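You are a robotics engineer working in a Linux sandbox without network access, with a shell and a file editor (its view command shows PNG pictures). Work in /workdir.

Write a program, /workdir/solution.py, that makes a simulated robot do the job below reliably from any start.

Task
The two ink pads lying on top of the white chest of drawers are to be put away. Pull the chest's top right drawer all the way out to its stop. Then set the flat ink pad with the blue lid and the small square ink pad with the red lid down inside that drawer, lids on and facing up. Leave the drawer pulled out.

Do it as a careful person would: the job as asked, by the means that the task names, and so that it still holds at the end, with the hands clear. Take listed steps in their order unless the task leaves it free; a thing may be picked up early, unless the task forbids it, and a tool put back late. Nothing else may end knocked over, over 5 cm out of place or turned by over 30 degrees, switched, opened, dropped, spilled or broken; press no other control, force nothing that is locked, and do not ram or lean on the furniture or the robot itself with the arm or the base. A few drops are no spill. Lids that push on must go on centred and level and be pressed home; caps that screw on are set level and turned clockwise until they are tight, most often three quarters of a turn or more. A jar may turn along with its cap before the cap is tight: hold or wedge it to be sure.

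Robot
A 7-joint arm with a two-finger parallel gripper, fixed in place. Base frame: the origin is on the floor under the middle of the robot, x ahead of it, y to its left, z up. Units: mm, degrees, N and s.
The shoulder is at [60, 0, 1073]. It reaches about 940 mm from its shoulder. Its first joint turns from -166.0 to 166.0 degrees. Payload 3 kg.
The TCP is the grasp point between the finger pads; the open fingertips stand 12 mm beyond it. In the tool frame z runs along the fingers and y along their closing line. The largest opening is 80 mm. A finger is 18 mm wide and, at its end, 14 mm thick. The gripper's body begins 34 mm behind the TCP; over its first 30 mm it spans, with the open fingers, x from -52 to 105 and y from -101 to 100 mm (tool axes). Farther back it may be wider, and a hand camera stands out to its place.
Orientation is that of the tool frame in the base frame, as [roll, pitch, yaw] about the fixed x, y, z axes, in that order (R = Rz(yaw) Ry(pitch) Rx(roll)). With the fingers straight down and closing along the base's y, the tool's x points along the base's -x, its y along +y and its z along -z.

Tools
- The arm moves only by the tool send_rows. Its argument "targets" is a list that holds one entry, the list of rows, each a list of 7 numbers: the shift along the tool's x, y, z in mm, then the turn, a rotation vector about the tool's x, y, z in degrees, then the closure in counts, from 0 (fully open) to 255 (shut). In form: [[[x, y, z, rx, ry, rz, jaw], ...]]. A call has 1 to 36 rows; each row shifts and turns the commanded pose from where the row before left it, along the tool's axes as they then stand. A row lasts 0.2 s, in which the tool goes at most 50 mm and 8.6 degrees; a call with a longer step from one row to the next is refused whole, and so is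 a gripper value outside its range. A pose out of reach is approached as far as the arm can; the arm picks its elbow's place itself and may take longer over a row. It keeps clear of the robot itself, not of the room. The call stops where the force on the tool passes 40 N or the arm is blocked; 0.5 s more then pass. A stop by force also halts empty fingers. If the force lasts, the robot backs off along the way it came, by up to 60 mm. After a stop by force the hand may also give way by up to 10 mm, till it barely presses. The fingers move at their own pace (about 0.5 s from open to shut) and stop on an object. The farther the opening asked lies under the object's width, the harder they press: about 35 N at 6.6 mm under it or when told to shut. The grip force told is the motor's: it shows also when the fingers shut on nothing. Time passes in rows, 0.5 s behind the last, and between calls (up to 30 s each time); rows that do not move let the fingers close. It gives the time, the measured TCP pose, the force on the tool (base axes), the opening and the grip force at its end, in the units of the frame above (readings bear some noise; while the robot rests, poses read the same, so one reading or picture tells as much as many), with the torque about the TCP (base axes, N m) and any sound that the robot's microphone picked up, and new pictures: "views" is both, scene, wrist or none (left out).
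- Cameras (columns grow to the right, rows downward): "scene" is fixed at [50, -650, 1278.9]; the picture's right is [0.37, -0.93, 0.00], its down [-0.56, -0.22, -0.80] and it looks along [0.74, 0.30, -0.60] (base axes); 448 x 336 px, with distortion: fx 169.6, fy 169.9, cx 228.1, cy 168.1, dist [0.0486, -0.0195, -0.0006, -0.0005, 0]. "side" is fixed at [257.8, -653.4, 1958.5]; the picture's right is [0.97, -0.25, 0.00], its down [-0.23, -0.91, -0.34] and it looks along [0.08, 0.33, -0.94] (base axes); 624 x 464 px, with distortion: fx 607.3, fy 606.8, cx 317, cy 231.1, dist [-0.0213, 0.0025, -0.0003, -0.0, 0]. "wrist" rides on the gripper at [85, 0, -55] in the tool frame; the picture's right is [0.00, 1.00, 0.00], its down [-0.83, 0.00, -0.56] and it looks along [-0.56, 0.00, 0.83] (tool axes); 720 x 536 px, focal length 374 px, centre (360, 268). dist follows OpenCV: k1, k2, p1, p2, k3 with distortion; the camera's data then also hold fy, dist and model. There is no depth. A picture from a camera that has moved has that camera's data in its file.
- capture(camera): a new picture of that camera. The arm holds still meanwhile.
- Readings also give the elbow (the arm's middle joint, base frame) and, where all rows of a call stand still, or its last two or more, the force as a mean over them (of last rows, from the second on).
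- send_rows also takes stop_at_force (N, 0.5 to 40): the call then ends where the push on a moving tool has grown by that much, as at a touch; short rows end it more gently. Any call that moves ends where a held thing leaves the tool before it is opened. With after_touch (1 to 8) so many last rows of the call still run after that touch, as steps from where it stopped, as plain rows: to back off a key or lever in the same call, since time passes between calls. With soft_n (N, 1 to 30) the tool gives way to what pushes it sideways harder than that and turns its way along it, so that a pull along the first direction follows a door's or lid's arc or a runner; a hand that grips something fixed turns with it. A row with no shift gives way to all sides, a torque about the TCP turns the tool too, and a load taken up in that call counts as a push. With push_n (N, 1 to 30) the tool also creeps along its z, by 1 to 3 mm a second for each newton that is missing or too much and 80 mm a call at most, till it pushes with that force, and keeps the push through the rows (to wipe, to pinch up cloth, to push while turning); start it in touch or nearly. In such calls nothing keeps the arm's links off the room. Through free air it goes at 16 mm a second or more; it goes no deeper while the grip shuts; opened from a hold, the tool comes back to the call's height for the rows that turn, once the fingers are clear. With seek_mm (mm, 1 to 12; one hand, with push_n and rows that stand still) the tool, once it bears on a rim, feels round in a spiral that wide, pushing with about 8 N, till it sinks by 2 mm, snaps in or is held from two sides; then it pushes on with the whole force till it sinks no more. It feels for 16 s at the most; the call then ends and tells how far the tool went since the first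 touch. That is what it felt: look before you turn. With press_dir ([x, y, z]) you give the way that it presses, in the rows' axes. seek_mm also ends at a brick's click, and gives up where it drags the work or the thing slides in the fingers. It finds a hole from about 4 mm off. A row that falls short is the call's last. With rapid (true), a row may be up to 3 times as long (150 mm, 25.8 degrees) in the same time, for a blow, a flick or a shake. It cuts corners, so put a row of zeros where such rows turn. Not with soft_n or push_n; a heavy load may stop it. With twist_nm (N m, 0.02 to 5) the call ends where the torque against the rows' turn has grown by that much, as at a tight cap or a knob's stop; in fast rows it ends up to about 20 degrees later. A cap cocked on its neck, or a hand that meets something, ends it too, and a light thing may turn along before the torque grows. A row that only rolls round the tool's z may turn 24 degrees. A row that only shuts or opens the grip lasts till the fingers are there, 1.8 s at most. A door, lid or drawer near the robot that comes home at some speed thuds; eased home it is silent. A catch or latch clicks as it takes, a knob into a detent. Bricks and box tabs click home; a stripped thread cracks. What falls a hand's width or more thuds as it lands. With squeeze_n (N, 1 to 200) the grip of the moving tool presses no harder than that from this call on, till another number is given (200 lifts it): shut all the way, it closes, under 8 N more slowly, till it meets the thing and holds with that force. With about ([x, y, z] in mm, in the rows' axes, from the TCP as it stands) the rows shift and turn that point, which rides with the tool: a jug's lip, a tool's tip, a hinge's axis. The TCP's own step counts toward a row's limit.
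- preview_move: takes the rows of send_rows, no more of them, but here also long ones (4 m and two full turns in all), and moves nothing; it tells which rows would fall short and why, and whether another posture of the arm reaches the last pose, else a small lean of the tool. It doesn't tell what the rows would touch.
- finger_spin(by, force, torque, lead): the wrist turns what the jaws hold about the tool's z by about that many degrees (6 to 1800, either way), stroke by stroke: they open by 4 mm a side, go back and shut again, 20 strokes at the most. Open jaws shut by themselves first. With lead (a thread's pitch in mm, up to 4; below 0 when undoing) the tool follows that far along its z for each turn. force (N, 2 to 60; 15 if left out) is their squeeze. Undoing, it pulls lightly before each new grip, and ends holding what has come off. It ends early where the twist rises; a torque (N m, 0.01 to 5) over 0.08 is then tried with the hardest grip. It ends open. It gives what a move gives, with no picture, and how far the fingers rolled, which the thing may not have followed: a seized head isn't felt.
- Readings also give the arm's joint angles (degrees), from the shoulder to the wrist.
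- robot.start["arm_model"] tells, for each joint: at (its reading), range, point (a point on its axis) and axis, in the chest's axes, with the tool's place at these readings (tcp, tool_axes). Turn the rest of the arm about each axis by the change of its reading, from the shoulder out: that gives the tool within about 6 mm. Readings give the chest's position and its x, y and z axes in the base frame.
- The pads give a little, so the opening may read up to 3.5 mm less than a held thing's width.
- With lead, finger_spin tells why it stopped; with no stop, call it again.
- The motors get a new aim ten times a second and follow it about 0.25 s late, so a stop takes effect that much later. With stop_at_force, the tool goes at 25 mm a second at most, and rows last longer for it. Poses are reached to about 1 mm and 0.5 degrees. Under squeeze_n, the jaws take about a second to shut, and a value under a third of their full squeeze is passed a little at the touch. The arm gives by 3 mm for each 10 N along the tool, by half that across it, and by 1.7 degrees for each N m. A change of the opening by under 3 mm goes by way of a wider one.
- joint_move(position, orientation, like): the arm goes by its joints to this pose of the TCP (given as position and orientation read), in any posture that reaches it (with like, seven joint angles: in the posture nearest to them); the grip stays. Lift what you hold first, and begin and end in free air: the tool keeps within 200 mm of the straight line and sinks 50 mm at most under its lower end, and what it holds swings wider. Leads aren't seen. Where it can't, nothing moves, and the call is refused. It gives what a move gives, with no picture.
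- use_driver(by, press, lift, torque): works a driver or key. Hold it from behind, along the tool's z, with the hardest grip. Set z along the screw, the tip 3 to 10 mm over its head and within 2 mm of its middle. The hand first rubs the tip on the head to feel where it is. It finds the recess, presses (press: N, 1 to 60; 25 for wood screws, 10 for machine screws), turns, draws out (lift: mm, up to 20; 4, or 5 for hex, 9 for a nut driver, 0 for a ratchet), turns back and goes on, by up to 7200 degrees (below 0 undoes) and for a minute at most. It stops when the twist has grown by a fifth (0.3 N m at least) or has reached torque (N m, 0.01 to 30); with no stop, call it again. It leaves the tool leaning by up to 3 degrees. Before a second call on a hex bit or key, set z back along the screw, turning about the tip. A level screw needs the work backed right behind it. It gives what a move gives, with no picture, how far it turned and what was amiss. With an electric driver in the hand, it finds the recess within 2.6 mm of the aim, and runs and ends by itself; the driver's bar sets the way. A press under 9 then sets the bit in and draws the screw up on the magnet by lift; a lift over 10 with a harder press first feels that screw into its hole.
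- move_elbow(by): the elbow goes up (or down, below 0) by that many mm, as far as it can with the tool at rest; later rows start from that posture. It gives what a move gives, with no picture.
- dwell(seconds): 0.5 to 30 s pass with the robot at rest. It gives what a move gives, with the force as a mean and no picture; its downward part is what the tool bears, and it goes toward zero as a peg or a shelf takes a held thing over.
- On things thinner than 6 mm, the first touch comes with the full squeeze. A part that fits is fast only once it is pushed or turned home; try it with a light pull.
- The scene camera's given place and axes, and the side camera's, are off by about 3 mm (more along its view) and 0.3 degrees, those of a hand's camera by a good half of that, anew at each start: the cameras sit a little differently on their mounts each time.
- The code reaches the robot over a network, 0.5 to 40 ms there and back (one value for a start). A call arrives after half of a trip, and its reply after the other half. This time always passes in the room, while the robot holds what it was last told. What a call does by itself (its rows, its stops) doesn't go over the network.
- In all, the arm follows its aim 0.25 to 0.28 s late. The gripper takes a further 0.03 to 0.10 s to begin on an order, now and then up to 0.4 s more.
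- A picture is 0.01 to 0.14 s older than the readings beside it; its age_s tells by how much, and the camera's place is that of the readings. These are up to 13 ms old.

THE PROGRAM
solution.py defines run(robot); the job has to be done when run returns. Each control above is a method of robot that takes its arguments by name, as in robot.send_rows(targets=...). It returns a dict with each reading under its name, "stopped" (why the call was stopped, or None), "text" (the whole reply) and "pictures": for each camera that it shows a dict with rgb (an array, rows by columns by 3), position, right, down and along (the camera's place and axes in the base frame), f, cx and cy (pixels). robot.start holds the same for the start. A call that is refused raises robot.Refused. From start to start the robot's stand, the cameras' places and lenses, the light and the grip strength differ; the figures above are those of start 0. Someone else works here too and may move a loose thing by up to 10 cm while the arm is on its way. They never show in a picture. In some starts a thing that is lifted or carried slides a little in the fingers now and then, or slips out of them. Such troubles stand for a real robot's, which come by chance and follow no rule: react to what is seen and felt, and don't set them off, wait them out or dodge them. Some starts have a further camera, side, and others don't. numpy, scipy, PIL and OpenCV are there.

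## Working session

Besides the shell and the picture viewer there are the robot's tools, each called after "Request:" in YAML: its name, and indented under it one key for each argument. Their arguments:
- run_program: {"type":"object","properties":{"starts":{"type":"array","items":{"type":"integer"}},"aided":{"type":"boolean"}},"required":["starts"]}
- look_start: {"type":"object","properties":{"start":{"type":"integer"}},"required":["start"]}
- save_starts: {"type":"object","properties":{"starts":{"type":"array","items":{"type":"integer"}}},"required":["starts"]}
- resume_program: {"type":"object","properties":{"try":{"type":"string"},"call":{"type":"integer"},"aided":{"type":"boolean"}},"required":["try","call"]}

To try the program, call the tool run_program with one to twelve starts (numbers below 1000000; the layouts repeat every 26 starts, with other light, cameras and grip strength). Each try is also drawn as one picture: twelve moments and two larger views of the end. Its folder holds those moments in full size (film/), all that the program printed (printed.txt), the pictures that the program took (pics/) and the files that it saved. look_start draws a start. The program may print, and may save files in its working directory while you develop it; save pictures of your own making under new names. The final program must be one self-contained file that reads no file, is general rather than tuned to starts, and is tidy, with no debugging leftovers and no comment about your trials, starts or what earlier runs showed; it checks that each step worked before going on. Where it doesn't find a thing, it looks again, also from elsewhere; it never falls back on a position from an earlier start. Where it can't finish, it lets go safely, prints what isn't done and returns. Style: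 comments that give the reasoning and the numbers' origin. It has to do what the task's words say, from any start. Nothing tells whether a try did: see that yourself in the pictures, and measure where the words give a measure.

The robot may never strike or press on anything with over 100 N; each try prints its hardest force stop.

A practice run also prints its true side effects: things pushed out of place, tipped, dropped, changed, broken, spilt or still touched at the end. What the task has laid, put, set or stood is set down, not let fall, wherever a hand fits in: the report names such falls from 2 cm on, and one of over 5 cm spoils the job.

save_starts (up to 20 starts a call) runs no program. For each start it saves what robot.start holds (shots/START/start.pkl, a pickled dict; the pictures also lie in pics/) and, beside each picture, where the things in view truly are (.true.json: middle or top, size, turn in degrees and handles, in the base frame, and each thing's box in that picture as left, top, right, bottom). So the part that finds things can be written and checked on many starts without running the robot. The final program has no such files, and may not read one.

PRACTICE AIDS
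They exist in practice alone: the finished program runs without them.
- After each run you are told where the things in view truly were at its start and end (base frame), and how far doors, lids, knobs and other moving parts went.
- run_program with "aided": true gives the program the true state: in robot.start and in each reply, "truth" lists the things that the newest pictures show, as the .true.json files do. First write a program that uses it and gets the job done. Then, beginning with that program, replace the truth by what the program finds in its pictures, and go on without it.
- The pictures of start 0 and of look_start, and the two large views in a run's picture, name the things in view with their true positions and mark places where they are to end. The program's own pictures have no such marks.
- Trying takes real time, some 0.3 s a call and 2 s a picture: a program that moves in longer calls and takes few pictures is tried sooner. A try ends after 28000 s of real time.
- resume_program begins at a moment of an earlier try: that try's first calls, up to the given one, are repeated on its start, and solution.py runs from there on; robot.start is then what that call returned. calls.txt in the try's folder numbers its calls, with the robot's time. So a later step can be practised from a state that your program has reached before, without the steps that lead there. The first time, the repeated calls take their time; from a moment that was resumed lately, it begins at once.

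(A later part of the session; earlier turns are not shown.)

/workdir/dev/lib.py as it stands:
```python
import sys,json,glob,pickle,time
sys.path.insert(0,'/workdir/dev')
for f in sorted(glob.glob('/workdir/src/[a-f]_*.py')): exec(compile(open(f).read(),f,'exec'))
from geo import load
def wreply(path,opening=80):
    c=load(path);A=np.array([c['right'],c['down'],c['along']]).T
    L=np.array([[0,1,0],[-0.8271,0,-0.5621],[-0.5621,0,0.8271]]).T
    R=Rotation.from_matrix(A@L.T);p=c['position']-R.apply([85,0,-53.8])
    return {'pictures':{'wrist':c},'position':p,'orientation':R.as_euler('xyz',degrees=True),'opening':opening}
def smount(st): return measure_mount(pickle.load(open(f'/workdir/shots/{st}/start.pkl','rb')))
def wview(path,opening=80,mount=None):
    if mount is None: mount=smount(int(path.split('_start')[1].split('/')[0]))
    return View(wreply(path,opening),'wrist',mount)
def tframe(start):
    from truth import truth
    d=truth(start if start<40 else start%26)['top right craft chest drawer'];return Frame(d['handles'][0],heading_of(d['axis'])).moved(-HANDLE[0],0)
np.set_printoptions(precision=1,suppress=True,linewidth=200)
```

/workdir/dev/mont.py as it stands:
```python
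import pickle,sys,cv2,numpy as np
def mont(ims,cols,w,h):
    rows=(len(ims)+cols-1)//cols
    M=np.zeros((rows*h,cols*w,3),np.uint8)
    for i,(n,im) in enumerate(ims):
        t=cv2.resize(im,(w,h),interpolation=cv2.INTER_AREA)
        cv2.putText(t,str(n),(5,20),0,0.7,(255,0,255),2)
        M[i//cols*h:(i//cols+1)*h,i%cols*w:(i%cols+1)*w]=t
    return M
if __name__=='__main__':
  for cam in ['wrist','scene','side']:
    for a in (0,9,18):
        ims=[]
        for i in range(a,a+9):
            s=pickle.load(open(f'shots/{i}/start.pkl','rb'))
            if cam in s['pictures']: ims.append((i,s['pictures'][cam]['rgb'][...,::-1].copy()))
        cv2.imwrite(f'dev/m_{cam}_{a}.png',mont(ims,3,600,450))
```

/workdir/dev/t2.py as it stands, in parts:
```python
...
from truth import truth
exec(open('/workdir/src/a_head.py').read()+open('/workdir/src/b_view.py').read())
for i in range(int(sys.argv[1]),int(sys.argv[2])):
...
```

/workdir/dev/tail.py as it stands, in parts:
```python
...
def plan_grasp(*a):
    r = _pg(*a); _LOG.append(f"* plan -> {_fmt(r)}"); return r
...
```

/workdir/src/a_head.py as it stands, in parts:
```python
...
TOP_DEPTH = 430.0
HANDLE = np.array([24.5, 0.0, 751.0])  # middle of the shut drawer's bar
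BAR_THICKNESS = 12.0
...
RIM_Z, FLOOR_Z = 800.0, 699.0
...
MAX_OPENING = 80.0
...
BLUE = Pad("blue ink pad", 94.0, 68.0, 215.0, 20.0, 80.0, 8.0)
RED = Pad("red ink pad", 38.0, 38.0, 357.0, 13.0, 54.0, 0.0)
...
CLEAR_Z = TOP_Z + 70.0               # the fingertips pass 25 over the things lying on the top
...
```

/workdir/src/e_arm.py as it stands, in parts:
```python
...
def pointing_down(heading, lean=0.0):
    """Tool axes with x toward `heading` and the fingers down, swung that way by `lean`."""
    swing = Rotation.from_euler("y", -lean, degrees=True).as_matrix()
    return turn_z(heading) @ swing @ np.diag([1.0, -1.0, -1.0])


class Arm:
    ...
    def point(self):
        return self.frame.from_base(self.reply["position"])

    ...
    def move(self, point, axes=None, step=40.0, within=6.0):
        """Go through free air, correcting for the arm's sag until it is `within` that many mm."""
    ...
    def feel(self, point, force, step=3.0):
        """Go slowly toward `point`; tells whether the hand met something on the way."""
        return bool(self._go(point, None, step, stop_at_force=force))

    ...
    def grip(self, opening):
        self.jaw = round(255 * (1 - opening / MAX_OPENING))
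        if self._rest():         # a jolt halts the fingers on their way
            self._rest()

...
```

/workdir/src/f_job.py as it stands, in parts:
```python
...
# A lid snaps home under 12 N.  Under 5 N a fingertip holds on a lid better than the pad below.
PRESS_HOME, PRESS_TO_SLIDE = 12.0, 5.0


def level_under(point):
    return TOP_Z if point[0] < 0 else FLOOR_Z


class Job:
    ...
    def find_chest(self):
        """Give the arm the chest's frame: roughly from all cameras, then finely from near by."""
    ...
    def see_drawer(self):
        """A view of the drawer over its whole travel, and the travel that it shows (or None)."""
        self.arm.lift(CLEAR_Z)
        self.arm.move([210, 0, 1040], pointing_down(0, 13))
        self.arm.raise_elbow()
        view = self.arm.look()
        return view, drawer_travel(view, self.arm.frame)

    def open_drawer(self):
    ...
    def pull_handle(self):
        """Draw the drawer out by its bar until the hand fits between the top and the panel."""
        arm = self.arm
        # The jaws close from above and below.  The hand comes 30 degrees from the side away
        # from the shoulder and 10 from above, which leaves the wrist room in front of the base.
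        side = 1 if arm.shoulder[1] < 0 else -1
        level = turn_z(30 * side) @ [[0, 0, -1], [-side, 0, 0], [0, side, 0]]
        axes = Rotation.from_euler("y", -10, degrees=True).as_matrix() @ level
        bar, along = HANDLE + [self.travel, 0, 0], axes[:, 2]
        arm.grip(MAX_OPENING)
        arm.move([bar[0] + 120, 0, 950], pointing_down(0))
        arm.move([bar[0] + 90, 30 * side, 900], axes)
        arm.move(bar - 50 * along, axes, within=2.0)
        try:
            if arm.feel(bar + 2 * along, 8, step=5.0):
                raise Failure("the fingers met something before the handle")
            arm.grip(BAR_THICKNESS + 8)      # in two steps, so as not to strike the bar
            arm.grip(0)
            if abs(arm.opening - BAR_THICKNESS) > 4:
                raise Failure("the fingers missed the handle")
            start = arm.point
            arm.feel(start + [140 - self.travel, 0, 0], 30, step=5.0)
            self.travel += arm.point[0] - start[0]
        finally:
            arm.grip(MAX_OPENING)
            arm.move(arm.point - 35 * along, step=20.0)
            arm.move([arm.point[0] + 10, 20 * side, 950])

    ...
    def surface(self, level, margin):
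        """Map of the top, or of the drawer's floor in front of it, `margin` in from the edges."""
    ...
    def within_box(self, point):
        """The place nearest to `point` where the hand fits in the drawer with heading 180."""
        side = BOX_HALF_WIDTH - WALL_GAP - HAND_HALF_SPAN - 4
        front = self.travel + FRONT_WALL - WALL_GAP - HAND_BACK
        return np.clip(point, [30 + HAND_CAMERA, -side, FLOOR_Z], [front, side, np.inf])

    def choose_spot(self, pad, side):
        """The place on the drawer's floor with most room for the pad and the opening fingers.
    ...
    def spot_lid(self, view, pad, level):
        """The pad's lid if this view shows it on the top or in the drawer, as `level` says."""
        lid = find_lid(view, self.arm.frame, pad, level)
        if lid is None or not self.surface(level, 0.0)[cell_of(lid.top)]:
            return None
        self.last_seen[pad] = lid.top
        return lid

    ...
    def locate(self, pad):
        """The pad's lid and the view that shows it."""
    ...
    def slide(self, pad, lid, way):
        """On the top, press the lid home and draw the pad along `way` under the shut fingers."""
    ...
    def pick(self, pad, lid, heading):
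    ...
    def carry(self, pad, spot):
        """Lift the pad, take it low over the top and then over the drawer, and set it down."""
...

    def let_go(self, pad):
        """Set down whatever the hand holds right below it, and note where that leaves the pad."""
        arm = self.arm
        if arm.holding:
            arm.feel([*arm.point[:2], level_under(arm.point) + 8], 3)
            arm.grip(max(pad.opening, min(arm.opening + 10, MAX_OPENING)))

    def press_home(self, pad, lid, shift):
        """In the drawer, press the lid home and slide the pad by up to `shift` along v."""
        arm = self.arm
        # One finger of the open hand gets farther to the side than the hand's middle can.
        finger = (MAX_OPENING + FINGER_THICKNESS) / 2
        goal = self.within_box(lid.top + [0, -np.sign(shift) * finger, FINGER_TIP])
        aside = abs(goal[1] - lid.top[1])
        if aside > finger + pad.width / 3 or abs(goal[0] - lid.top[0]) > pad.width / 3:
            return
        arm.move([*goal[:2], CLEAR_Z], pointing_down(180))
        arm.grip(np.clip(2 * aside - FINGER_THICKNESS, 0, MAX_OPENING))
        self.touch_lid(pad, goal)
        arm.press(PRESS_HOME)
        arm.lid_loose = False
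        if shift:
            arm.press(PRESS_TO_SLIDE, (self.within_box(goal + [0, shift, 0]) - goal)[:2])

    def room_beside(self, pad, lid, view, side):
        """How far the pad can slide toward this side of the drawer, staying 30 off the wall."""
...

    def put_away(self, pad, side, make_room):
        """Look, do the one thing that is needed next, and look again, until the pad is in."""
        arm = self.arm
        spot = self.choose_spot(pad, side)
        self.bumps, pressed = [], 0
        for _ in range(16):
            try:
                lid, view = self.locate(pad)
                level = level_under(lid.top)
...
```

```bash
cd /workdir; cat dev/build.sh; cat dev/tail.py; cat dev/rep.py; cat dev/lg.sh; ls runs | tail -20; ls dev
```

```text
#!/bin/bash
cd /workdir; cat src/[a-f]_*.py > solution.py; [ "$1" = dev ] && cat dev/tail.py >> solution.py; python3 -c "import ast;ast.parse(open('solution.py').read())"; wc -l solution.py


# ---- development logging
import functools, sys
np.set_printoptions(precision=1, suppress=True, linewidth=220)
_LOG = []; _N = [0]
def _fmt(x):
    if isinstance(x, Lid): return f"Lid({x.top},{heading_of(x.axes[:,0]):.1f},tilt {np.degrees(np.arccos(np.clip(x.axes[2,2],-1,1))):.1f})"
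    if isinstance(x, Pad): return x.name[:3]
    if isinstance(x, (View, Job, Arm)) or callable(x): return ""
    if isinstance(x, np.ndarray): return str(x) if x.size < 5 else ""
    if isinstance(x, (tuple, list)): return "(" + " ".join(map(_fmt, x)) + ")"
    if isinstance(x, float): return f"{x:.1f}"
    if isinstance(x, Frame): return f"F({x.origin[:2]},{x.heading:.2f})"
    return str(x)
def _wrap(owner, name):
    f = getattr(owner, name)
    @functools.wraps(f)
    def g(*a, **k):
        try:
            r = f(*a, **k)
        except Exception as e:
            _LOG.append(f"* @{_N[0]} {name}{_fmt(a)} !! {e}"); raise
        _LOG.append(f"* @{_N[0]} {name}{_fmt(a)} -> {_fmt(r)}" + (f" travel {a[0].travel:.1f}" if 'pull' in name else "") + (f" {_fmt(a[0].arm.frame)}" if name in ('find_chest','survey') else "") + (f" rel {a[0].arm.axes.T@(r.top-a[0].arm.point)}" if name=='held_lid' else ""))
        return r
    setattr(owner, name, g)
for _n in list(vars(Job)):
    if not _n.startswith('_') and _n not in ('surface', 'hand_fits', 'look_down', 'clutter', 'within_box', 'places_to_look', 'spot_lid'): _wrap(Job, _n)
_pg = plan_grasp
def plan_grasp(*a):
    r = _pg(*a); _LOG.append(f"* plan -> {_fmt(r)}"); return r
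class _Spy:
    def __init__(s, robot): s.r = robot; s.start = robot.start; s.Refused = robot.Refused; s.n = 0; s.job = None
    def __getattr__(s, name):
        f = getattr(s.r, name)
        def g(**k):
            l = f(**k); s.n += 1; _N[0] = s.n
            fr = _JOB[0].arm.frame
            o = {x: k[x] for x in k if x not in ('targets', 'press_dir', 'camera', 'position', 'orientation', 'like')}
            t = ""
            for th in (l.get('truth') or []):
                if th['name'].startswith(('blue ink', 'red ink')): t += f" [{th['name'].replace(' ink pad','').replace(' ink cube','')} {fr.from_base(th['centre'])}]"
            if 'position' in l:
                _LOG.append(f"{s.n} {name[:4]} {len(k['targets'][0]) if 'targets' in k else ''} {o or ''} t{l['time']} p{fr.from_base(l['position'])} F{l['force']} op {l['opening']} q{np.round(l['joint angles']).astype(int)} e{np.round(fr.from_base(l['elbow'])).astype(int)} {(l['stopped'] or '')[:90]} {l.get('heard','')}{t}")
            return l
        return g
_JOB = []
_init = Job.__init__
def _init2(s, robot): _JOB[:] = [s]; _init(s, robot)
Job.__init__ = _init2
_run = run
def run(robot):
    try: _run(_Spy(robot))
    finally: open('log.txt', 'w').write("\n".join(_LOG) + "\n")
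# short report of runs: rep.py RUNPREFIX
import re,sys,glob
exec(open('/workdir/dev/lib.py').read())
for d in sorted(glob.glob(f'/workdir/runs/{sys.argv[1]}_start*'),key=lambda d:int(d.split('start')[1])):
    st=int(d.split('start')[1]);T=tframe(st%26)
    try: L=open(d+'/log.txt').read().split('\n')
    except FileNotFoundError: print(d,'no log');continue
    o=f'{st}:';Q=[]
    for l in L:
        m=re.search(r'find_chest.*F\(\[\s*(\S+)\s+(\S+)\s*\],(\S+)\)',l)
        if m: o+=f" frame {T.from_base([float(m[1]),float(m[2]),0])[:2]} {(float(m[3])-T.heading+180)%360-180:.2f}"
        m=re.search(r' q\[(.*?)\]',l)
        if m: Q.append([int(x) for x in m[1].split()])
        m=re.search(r'pull_panel.*travel (\S+)',l)
        if m: o+=' felt '+m[1]
        m=re.search(r'see_drawer.*\( (\S+)\)',l)
        if m: o+=' s'+m[1]
        m=re.search(r'slippage\( (\w+)\) -> (.*)',l)
        if m: o+=f' {m[1][0]}{m[2]}'.replace('[ ','[').replace('  ',' ')
        m=re.search(r'press_home\( (\w+) Lid\(\[(.*?)\].* (\S+)\) ->',l)
        if m: o+=f' P{m[1][0]}{np.round([float(x) for x in m[2].split()][:2])}{m[3]}'
        m=re.search(r'@(\d+) (slide|push)\( (\w+).*->',l)
        if m: o+=f' {m[2]}@{m[1]}'
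    Q=np.array(Q);print(o,'q4max',Q[:,3].max(),'q7',Q[:,6].min(),Q[:,6].max(),'q2',Q[:,1].min(),Q[:,1].max())
    seen=set()
    for l in L:
        if '!!' in l:
            k=(l.split()[1],l.split('!!')[1])
            if k not in seen and 'left the tool' not in l: print('    ',l.split('(')[0],l.split('!!')[1][:130])
            seen.add(k)
        elif l[:1].isdigit():
            rest=re.sub(r'\[(blue|red).*','',l.split(' e[')[1].split(']',1)[1]).strip()
            if rest and 'changed by as much' not in rest: print('    ',l.split(' F[')[0],rest[:75])
#!/bin/bash
# lg.sh RUN FROM TO : calls FROM..TO of the log, shortened
awk -v a=$2 -v b=$3 '{n=($1=="*")?substr($2,2)+0:$1+0; if($2=="plan")n=m; m=n; if(n>=a&&n<=b)print}' /workdir/runs/$1/log.txt | sed -E "s/ send / /; s/stopped in row ([0-9]+): the force on the tool changed.{0,45}/TOUCH \1 /; s/\{'stop_at_force': ([0-9]+)\}/feel\1/; s/\{'views': 'wrist'\}/look/; s/ +/ /g" | sed -E "${4:-s/ \[(blue|red).*//}" | cut -c1-230
005_start7
006_start7
007_start0
007_start1
008_start0
008_start1
009_start0
009_start2
009_start3
009_start4
009_start5
009_start7
010_start5
011_start4
012_start5
013_start2
014_start14
014_start2
014_start5
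014_start8
base.py
build.sh
exp1.py
geo.py
kin.py
lg.sh
lib.py
m_scene_0.png
m_scene_18.png
m_scene_9.png
m_side_0.png
m_side_18.png
m_side_9.png
m_wrist_0.png
m_wrist_18.png
m_wrist_9.png
mkexp.sh
mont.py
o1.txt
o2.txt
rep.py
show.py
t1.py
t2.py
t3.py
t4.py
t5.py
t6.py
tail.py
truth.py
v.png
```

View /workdir/start0/pics/000_side.png

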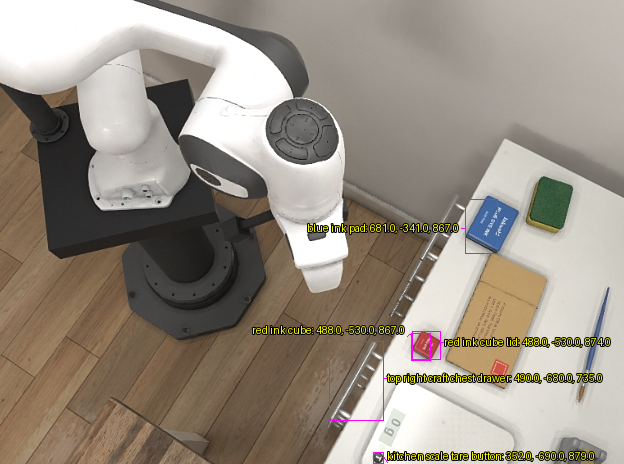

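```bash
cd /workdir; ls runs/014_start5 runs/014_start5/pics runs/014_start5/film; python3 dev/rep.py 014; cat dev/show.py
```

```text
runs/014_start5:
calls.txt
film
film.png
log.txt
pics
printed.txt
solution.py

runs/014_start5/film:
00_0s.png
01_17s.png
02_37s.png
03_64s.png
04_87s.png
05_106s.png
06_118s.png
07_141s.png
08_168s.png
09_201s.png
10_241s.png
11_282s.png

runs/014_start5/pics:
000_scene.json
000_scene.png
000_side.json
000_side.png
000_wrist.json
000_wrist.png
002_wrist.json
002_wrist.png
006_wrist.json
006_wrist.png
008_wrist.json
008_wrist.png
011_wrist.json
011_wrist.png
029_wrist.json
029_wrist.png
043_wrist.json
043_wrist.png
045_wrist.json
045_wrist.png
049_wrist.json
049_wrist.png
051_wrist.json
051_wrist.png
068_wrist.json
068_wrist.png
071_wrist.json
071_wrist.png
083_wrist.json
083_wrist.png
085_wrist.json
085_wrist.png
094_wrist.json
094_wrist.png
100_wrist.json
100_wrist.png
108_wrist.json
108_wrist.png
122_wrist.json
122_wrist.png
126_wrist.json
126_wrist.png
130_wrist.json
130_wrist.png
132_wrist.json
132_wrist.png
142_wrist.json
142_wrist.png
149_wrist.json
149_wrist.png
152_wrist.json
152_wrist.png
160_wrist.json
160_wrist.png
163_wrist.json
163_wrist.png
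172_wrist.json
172_wrist.png
177_wrist.json
177_wrist.png
185_wrist.json
185_wrist.png
197_wrist.json
197_wrist.png
200_wrist.json
200_wrist.png
2: frame [-1.6 -1. ] -0.18 sNone s142.5 felt 346.2 s344.2 s344.8 b[0.2 0.6] b[-0.2 0.4] Pb[236. -21.]-54.0 s344.2 r[0. 0.] r[0. 0.] Pr[218.  27.]0.0 s344.2 q4max 164 q7 -209 8 q2 -51 47
5: frame [-1.8 -0.1] -0.08 sNone s142.5 felt 346.3 s344.2 s344.2 slide@49 slide@61 b[0.3 -0.3] b[0.1 -0.7] Pb[234. -24.]-52.0 s344.2 r[0. 0.] r[0. 0.] r[-0.2 2.3] Pr[216.  24.]0.0 s344.0 q4max 146 q7 -183 17 q2 -39 64
     118 send 10  t205.6 p[-54.8  25.9 915.9] stopped in row 1: the held thing left the tool; the commanded pose is now t
     * @129 pick  a finger met something beside the red ink pad
8: frame [-1.  -0.4] 0.05 sNone s143.8 felt 345.7 s344.5 s344.0 b[-0.3 0.5] b[-0.7 0.3] Pb[237. -23.]-54.0 s344.2 r[0. 0.] r[0. 0.] Pr[218.  26.]0.0 s343.8 q4max 155 q7 -209 -5 q2 -18 53
     47 send 2  t90.6 p[ -56.  -367.3  913.9] stopped in row 2: the held thing left the tool; the commanded pose is now t
14: frame [-2.5  1. ] -0.14 sNone s144.0 felt 347.0 s344.2 s344.2 slide@46 b[-0.5 1.1] b[-0.8 0.7] Pb[236. -26.]-50.0 s344.5 r[1.1 1.4] r[1.6 1. ] Pr[213.  23.]0.0 s344.2 q4max 144 q7 -186 9 q2 -27 64
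     15 send 1  t27.8 p[ 23.8  -1.3 750.4] stopped in row 1: the force on the tool passed its limit at 40 N (the readi
import sys,cv2,os
sys.path.insert(0,'/workdir/dev')
from mont import mont
# show.py out cols width files...
out,cols,w=sys.argv[1],int(sys.argv[2]),int(sys.argv[3])
ims=[(os.path.basename(os.path.dirname(os.path.dirname(f)))[:3]+':'+os.path.basename(f)[:-4],cv2.imread(f)) for f in sys.argv[4:]]
cv2.imwrite(out,mont(ims,cols,w,int(w*536/720)))
```

```bash
cd /workdir; python3 dev/show.py dev/v.png 2 700 runs/014_start5/pics/{008,043,172,200}_wrist.png
```

```text
(no output)
```

View /workdir/dev/v.png

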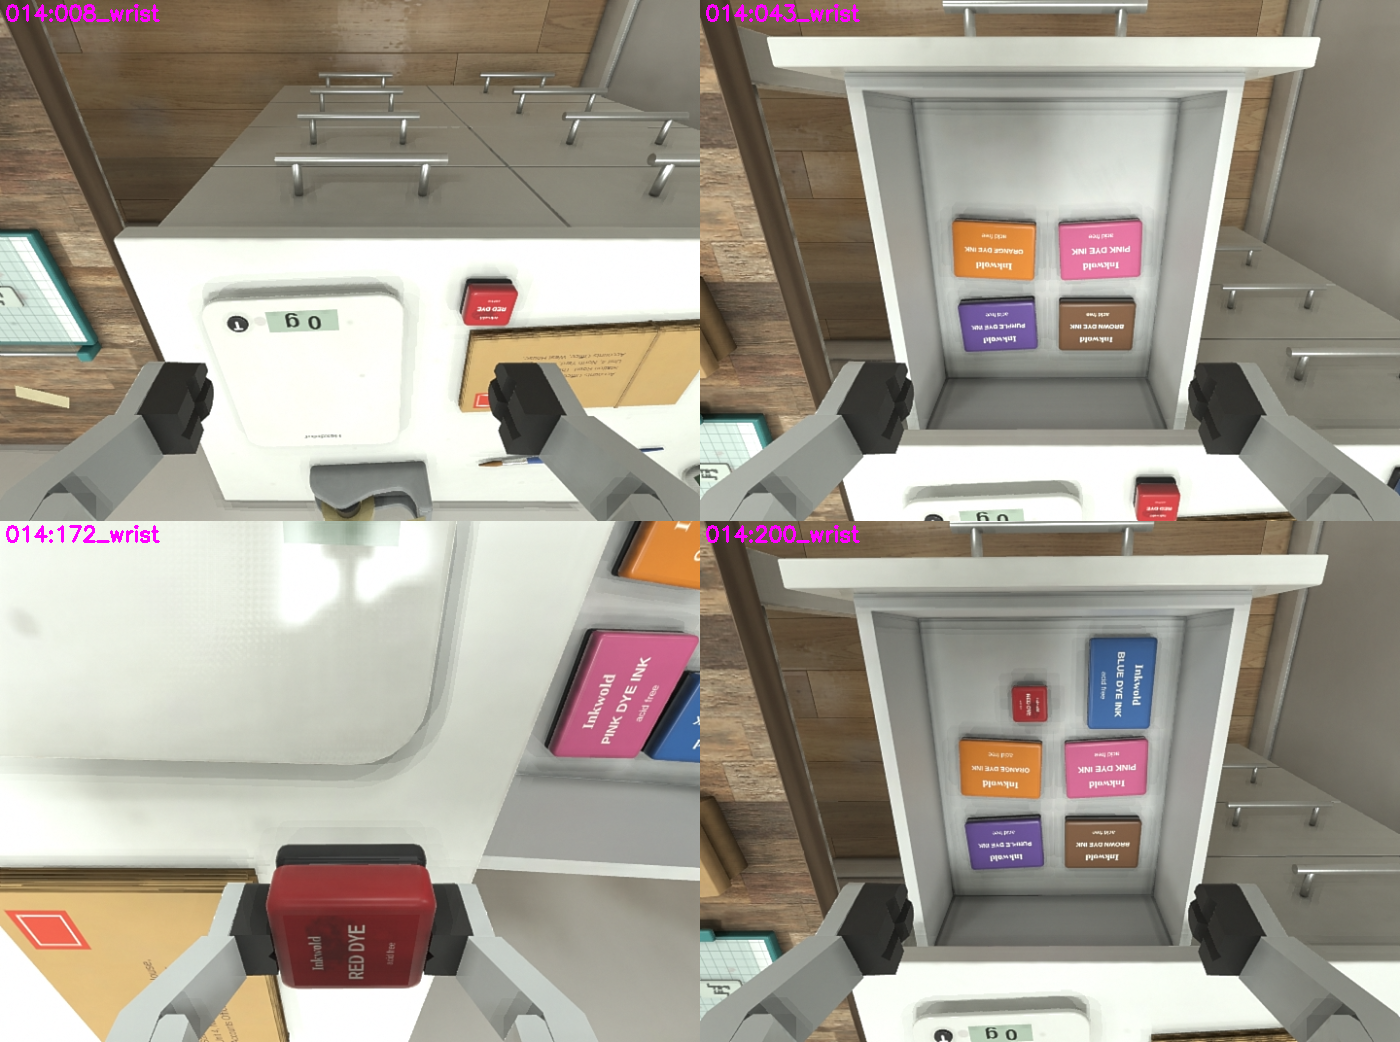

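```bash
cd /workdir; dev/lg.sh 014_start14 11 19; dev/lg.sh 014_start2 11 18; dev/lg.sh 014_start5 11 18; cat runs/014_start5/printed.txt | tail -20
```

```text
11 18 t21.7 p[114.9 30.5 899.5] F[-0.2, -0.5, 0.0] op 80.1 q[ 15 28 6 126 118 65 -62] e[ 530 11 1315]
12 4 t23.0 p[ 65.7 24.4 758.4] F[-0.2, -0.8, 0.8] op 80.1 q[ 19 53 5 106 121 67 -69] e[ 451 37 1202]
13 11 feel8 t25.8 p[ 23. -1.2 752.4] F[-0.6, 0.2, -0.2] op 80.1 q[ 22 57 7 98 123 62 -68] e[ 437 20 1180]
14 1 t26.9 p[ 23. -1.2 752.5] F[0.2, 0.3, -0.2] op 20.4 q[ 22 57 7 98 123 62 -68] e[ 437 20 1180]
15 1 t27.8 p[ 23.8 -1.3 750.4] F[-0.2, -1.4, 0.0] op 11.8 q[ 22 57 7 98 123 62 -68] e[ 435 22 1180] stopped in row 1: the force on the tool passed its limit at 40 N (the readings are from af
16 1 t28.7 p[ 23.6 -1.3 750.4] F[0.5, 0.6, -0.7] op 11.8 q[ 22 57 7 98 123 62 -68] e[ 435 22 1180]
17 29 feel30 t35.0 p[162.6 -1. 750.3] F[4.2, 0.7, -0.1] op 11.8 q[ 14 46 6 124 122 73 -79] e[ 472 49 1232]
18 1 t36.6 p[162.5 -1. 750.4] F[-0.3, -0.2, 0.6] op 80.1 q[ 14 46 6 124 122 73 -79] e[ 472 49 1232]
19 2 t37.6 p[193.7 15.7 755.8] F[0.3, 0.3, 0.1] op 80.1 q[ 12 44 4 129 118 75 -80] e[ 487 54 1244]
11 18 t22.8 p[114. 32.1 900.8] F[0.6, -0.3, -0.1] op 80.0 q[-33 16 2 146 115 73 -69] e[ 466 8 1357]
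12 4 t24.2 p[ 68.5 22.4 758.5] F[-0.5, -0.7, -0.3] op 80.0 q[-30 44 2 128 119 76 -78] e[ 361 56 1243]
13 1 t25.0 p[ 66.8 25.3 758.1] F[-0.6, 0.9, 0.0] op 80.0 q[-30 44 2 128 120 75 -78] e[ 361 56 1243]
14 11 feel8 t27.7 p[ 22.4 -1.2 751.5] F[-0.4, 0.8, -1.0] op 80.0 q[-27 47 5 122 124 72 -78] e[ 344 46 1230]
15 1 t28.9 p[ 22.5 -0.8 751.5] F[-0.8, -0.2, 0.6] op 19.8 q[-27 47 5 122 124 72 -78] e[ 344 46 1230]
16 1 t30.6 p[ 23. -0.8 750.4] F[-2.0, -0.9, -3.1] op 11.8 q[-27 47 5 122 124 72 -78] e[ 347 43 1227]
17 29 feel30 t37.0 p[160.8 -0.4 750.3] F[2.5, -2.8, -10.2] op 11.8 q[-33 41 0 142 118 82 -88] e[ 378 66 1254]
18 1 t39.3 p[161.3 -0.8 749.3] F[0.3, 0.0, 0.1] op 79.6 q[-34 42 0 142 118 83 -88] e[ 378 68 1254]
11 18 t24.5 p[113.7 30.8 898.4] F[-0.3, -0.2, 0.1] op 80.0 q[ -2 29 29 128 120 55 -70] e[ 543 88 1312]
12 4 t25.8 p[ 67.8 24.1 759.9] F[-0.2, 0.1, 1.3] op 80.0 q[ 5 55 24 109 118 56 -78] e[ 470 126 1194]
13 11 feel8 t28.6 p[ 22.1 -1.2 750.8] F[-1.0, 0.4, 0.0] op 80.0 q[ 10 60 24 99 120 52 -77] e[ 448 109 1167]
14 1 t29.8 p[ 22.1 -1. 750.9] F[1.0, -0.5, -0.1] op 20.5 q[ 10 60 24 99 120 52 -77] e[ 448 109 1167]
15 1 t30.7 p[ 22.4 -1. 750.3] F[-0.4, -2.7, 0.1] op 11.8 q[ 10 60 24 99 120 52 -77] e[ 448 109 1167]
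16 29 feel30 t37.1 p[160.1 -0.7 750.3] F[5.3, -0.9, 0.6] op 11.8 q[ 0 50 24 126 121 62 -88] e[ 489 138 1221]
17 1 t38.6 p[160.2 -0.9 750.3] F[0.0, -0.2, 0.0] op 79.9 q[ 0 50 24 126 121 62 -88] e[ 489 138 1221]
18 2 t39.6 p[190.1 14.5 756.2] F[0.1, 0.3, -0.6] op 79.9 q[ -3 47 23 130 119 64 -88] e[ 508 146 1234]
Trying again: a move was stopped: stopped in row 1: the held thing left the tool; the commanded pose is now the measured one.
Trying again: a finger met something beside the red ink pad.
```

```bash
cd /workdir; python3 - <<'EOF'
import re
p='src/a_head.py'; s=open(p).read()
s=s.replace("HANDLE = np.array([24.5, 0.0, 751.0])","HANDLE = np.array([24.5, 0.0, 750.5])")
open(p,'w').write(s)
p='src/f_job.py'; s=open(p).read()
s=s.replace('''            arm.grip(BAR_THICKNESS + 8)      # in two steps, so as not to strike the bar
''','''            # Centred and closing in two steps, neither finger strikes the bar.
            arm.move(bar + 2 * along, axes, within=1.0)
            arm.grip(BAR_THICKNESS + 8)
''')
i=s.index("def run(robot):")
s=s[:i].rstrip('\n')+'''

    # The whole job

    def check(self):
        """What a last look shows to be left undone."""
        view, seen = self.see_drawer()
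        undone = [pad for pad in (BLUE, RED) if not self.spot_lid(view, pad, FLOOR_Z)]
        return undone if seen and seen > self.travel - 6 else [DRAWER] + undone

    def withdraw(self):
        """Leave nothing in the fingers and the hand clear of everything."""
        for step in (self.let_go, partial(self.arm.lift, CLEAR_Z + 70)):
            try:
                step()
            except (Failure, self.arm.robot.Refused) as trouble:
                print(f"While withdrawing: {trouble}.")


def run(robot):
    job = Job(robot)
    undone = [DRAWER, BLUE, RED]
    try:
        job.find_chest()
        for _ in range(2):
            if DRAWER in undone:
                job.open_drawer()
                undone.remove(DRAWER)
            for pad in list(undone):
                if job.put_away(pad):
                    undone.remove(pad)
            undone += [thing for thing in job.check() if thing not in undone]
            if not undone:
                print("Both ink pads lie in the drawer, and the drawer is out at its stop.")
                return
    except (Failure, robot.Refused) as trouble:
        print(f"Giving up: {trouble}.")
        job.withdraw()
    for thing in undone:
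        print("Not done:", "pulling the drawer out." if thing == DRAWER
              else f"putting the {thing.name} away.")
'''
old=s[s.index("    def put_away(self"):s.index("    # The whole job")]
new='''    def put_away(self, pad):
        """Look, do the one thing that is needed next, and look again; tells whether it is in."""
        arm = self.arm
        # The blue pad goes left and is slid further, to leave the hand room for the red one.
        side = -1 if pad is BLUE else 1
        spot = self.choose_spot(pad, side)
        self.bumps, pressed = [], 0
        for _ in range(16):
            try:
                lid, view = self.locate(pad)
                level = level_under(lid.top)
                if level == FLOOR_Z:
                    shift = self.room_beside(pad, lid, view, side) if pad is BLUE else 0.0
                    if pressed >= (3 if shift > 12 else 1):
                        return True
                    self.press_home(pad, lid, side * shift if shift > 12 else 0.0)
                    pressed += 1
                    continue
                clutter = np.any([self.clutter(view, level), *self.bumps], axis=0)
                heading, way = plan_grasp(pad, lid, clutter, self.surface(level, 24.0),
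                                          partial(self.hand_fits, pad, level), arm.shoulder)
                if way or arm.lid_loose:
                    self.slide(pad, lid, way)
                    continue
                self.pick(pad, lid, heading)
                try:
                    self.carry(pad, spot)
                finally:
                    self.last_seen[pad] = arm.point
                if arm.holding:
                    arm.grip(pad.opening)
            except Lost as trouble:
                print(f"Going on without it: {trouble}.")
                break
            except Failure as trouble:
                print(f"Trying again: {trouble}.")
                self.let_go()
        return False

'''
s=s.replace(old,new)
old=s[s.index("    def let_go(self"):s.index("    def press_home(self")]
new='''    def let_go(self):
        """Set down whatever the hand holds, right below it or where it fits in the drawer."""
        arm = self.arm
        if not arm.holding:
            return
        if level_under(arm.point) == FLOOR_Z:
            arm.move(self.within_box(arm.point), pointing_down(180), step=20.0)
        arm.feel([*arm.point[:2], level_under(arm.point) + 8], 3)
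        arm.grip(min(arm.opening + 16, MAX_OPENING))

'''
s=s.replace(old,new)
s=s.replace('''PRESS_HOME, PRESS_TO_SLIDE = 12.0, 5.0
''','''PRESS_HOME, PRESS_TO_SLIDE = 12.0, 5.0
DRAWER = "drawer"
''')
open(p,'w').write(s)
EOF
dev/build.sh dev
```

```text
1116 solution.py
```

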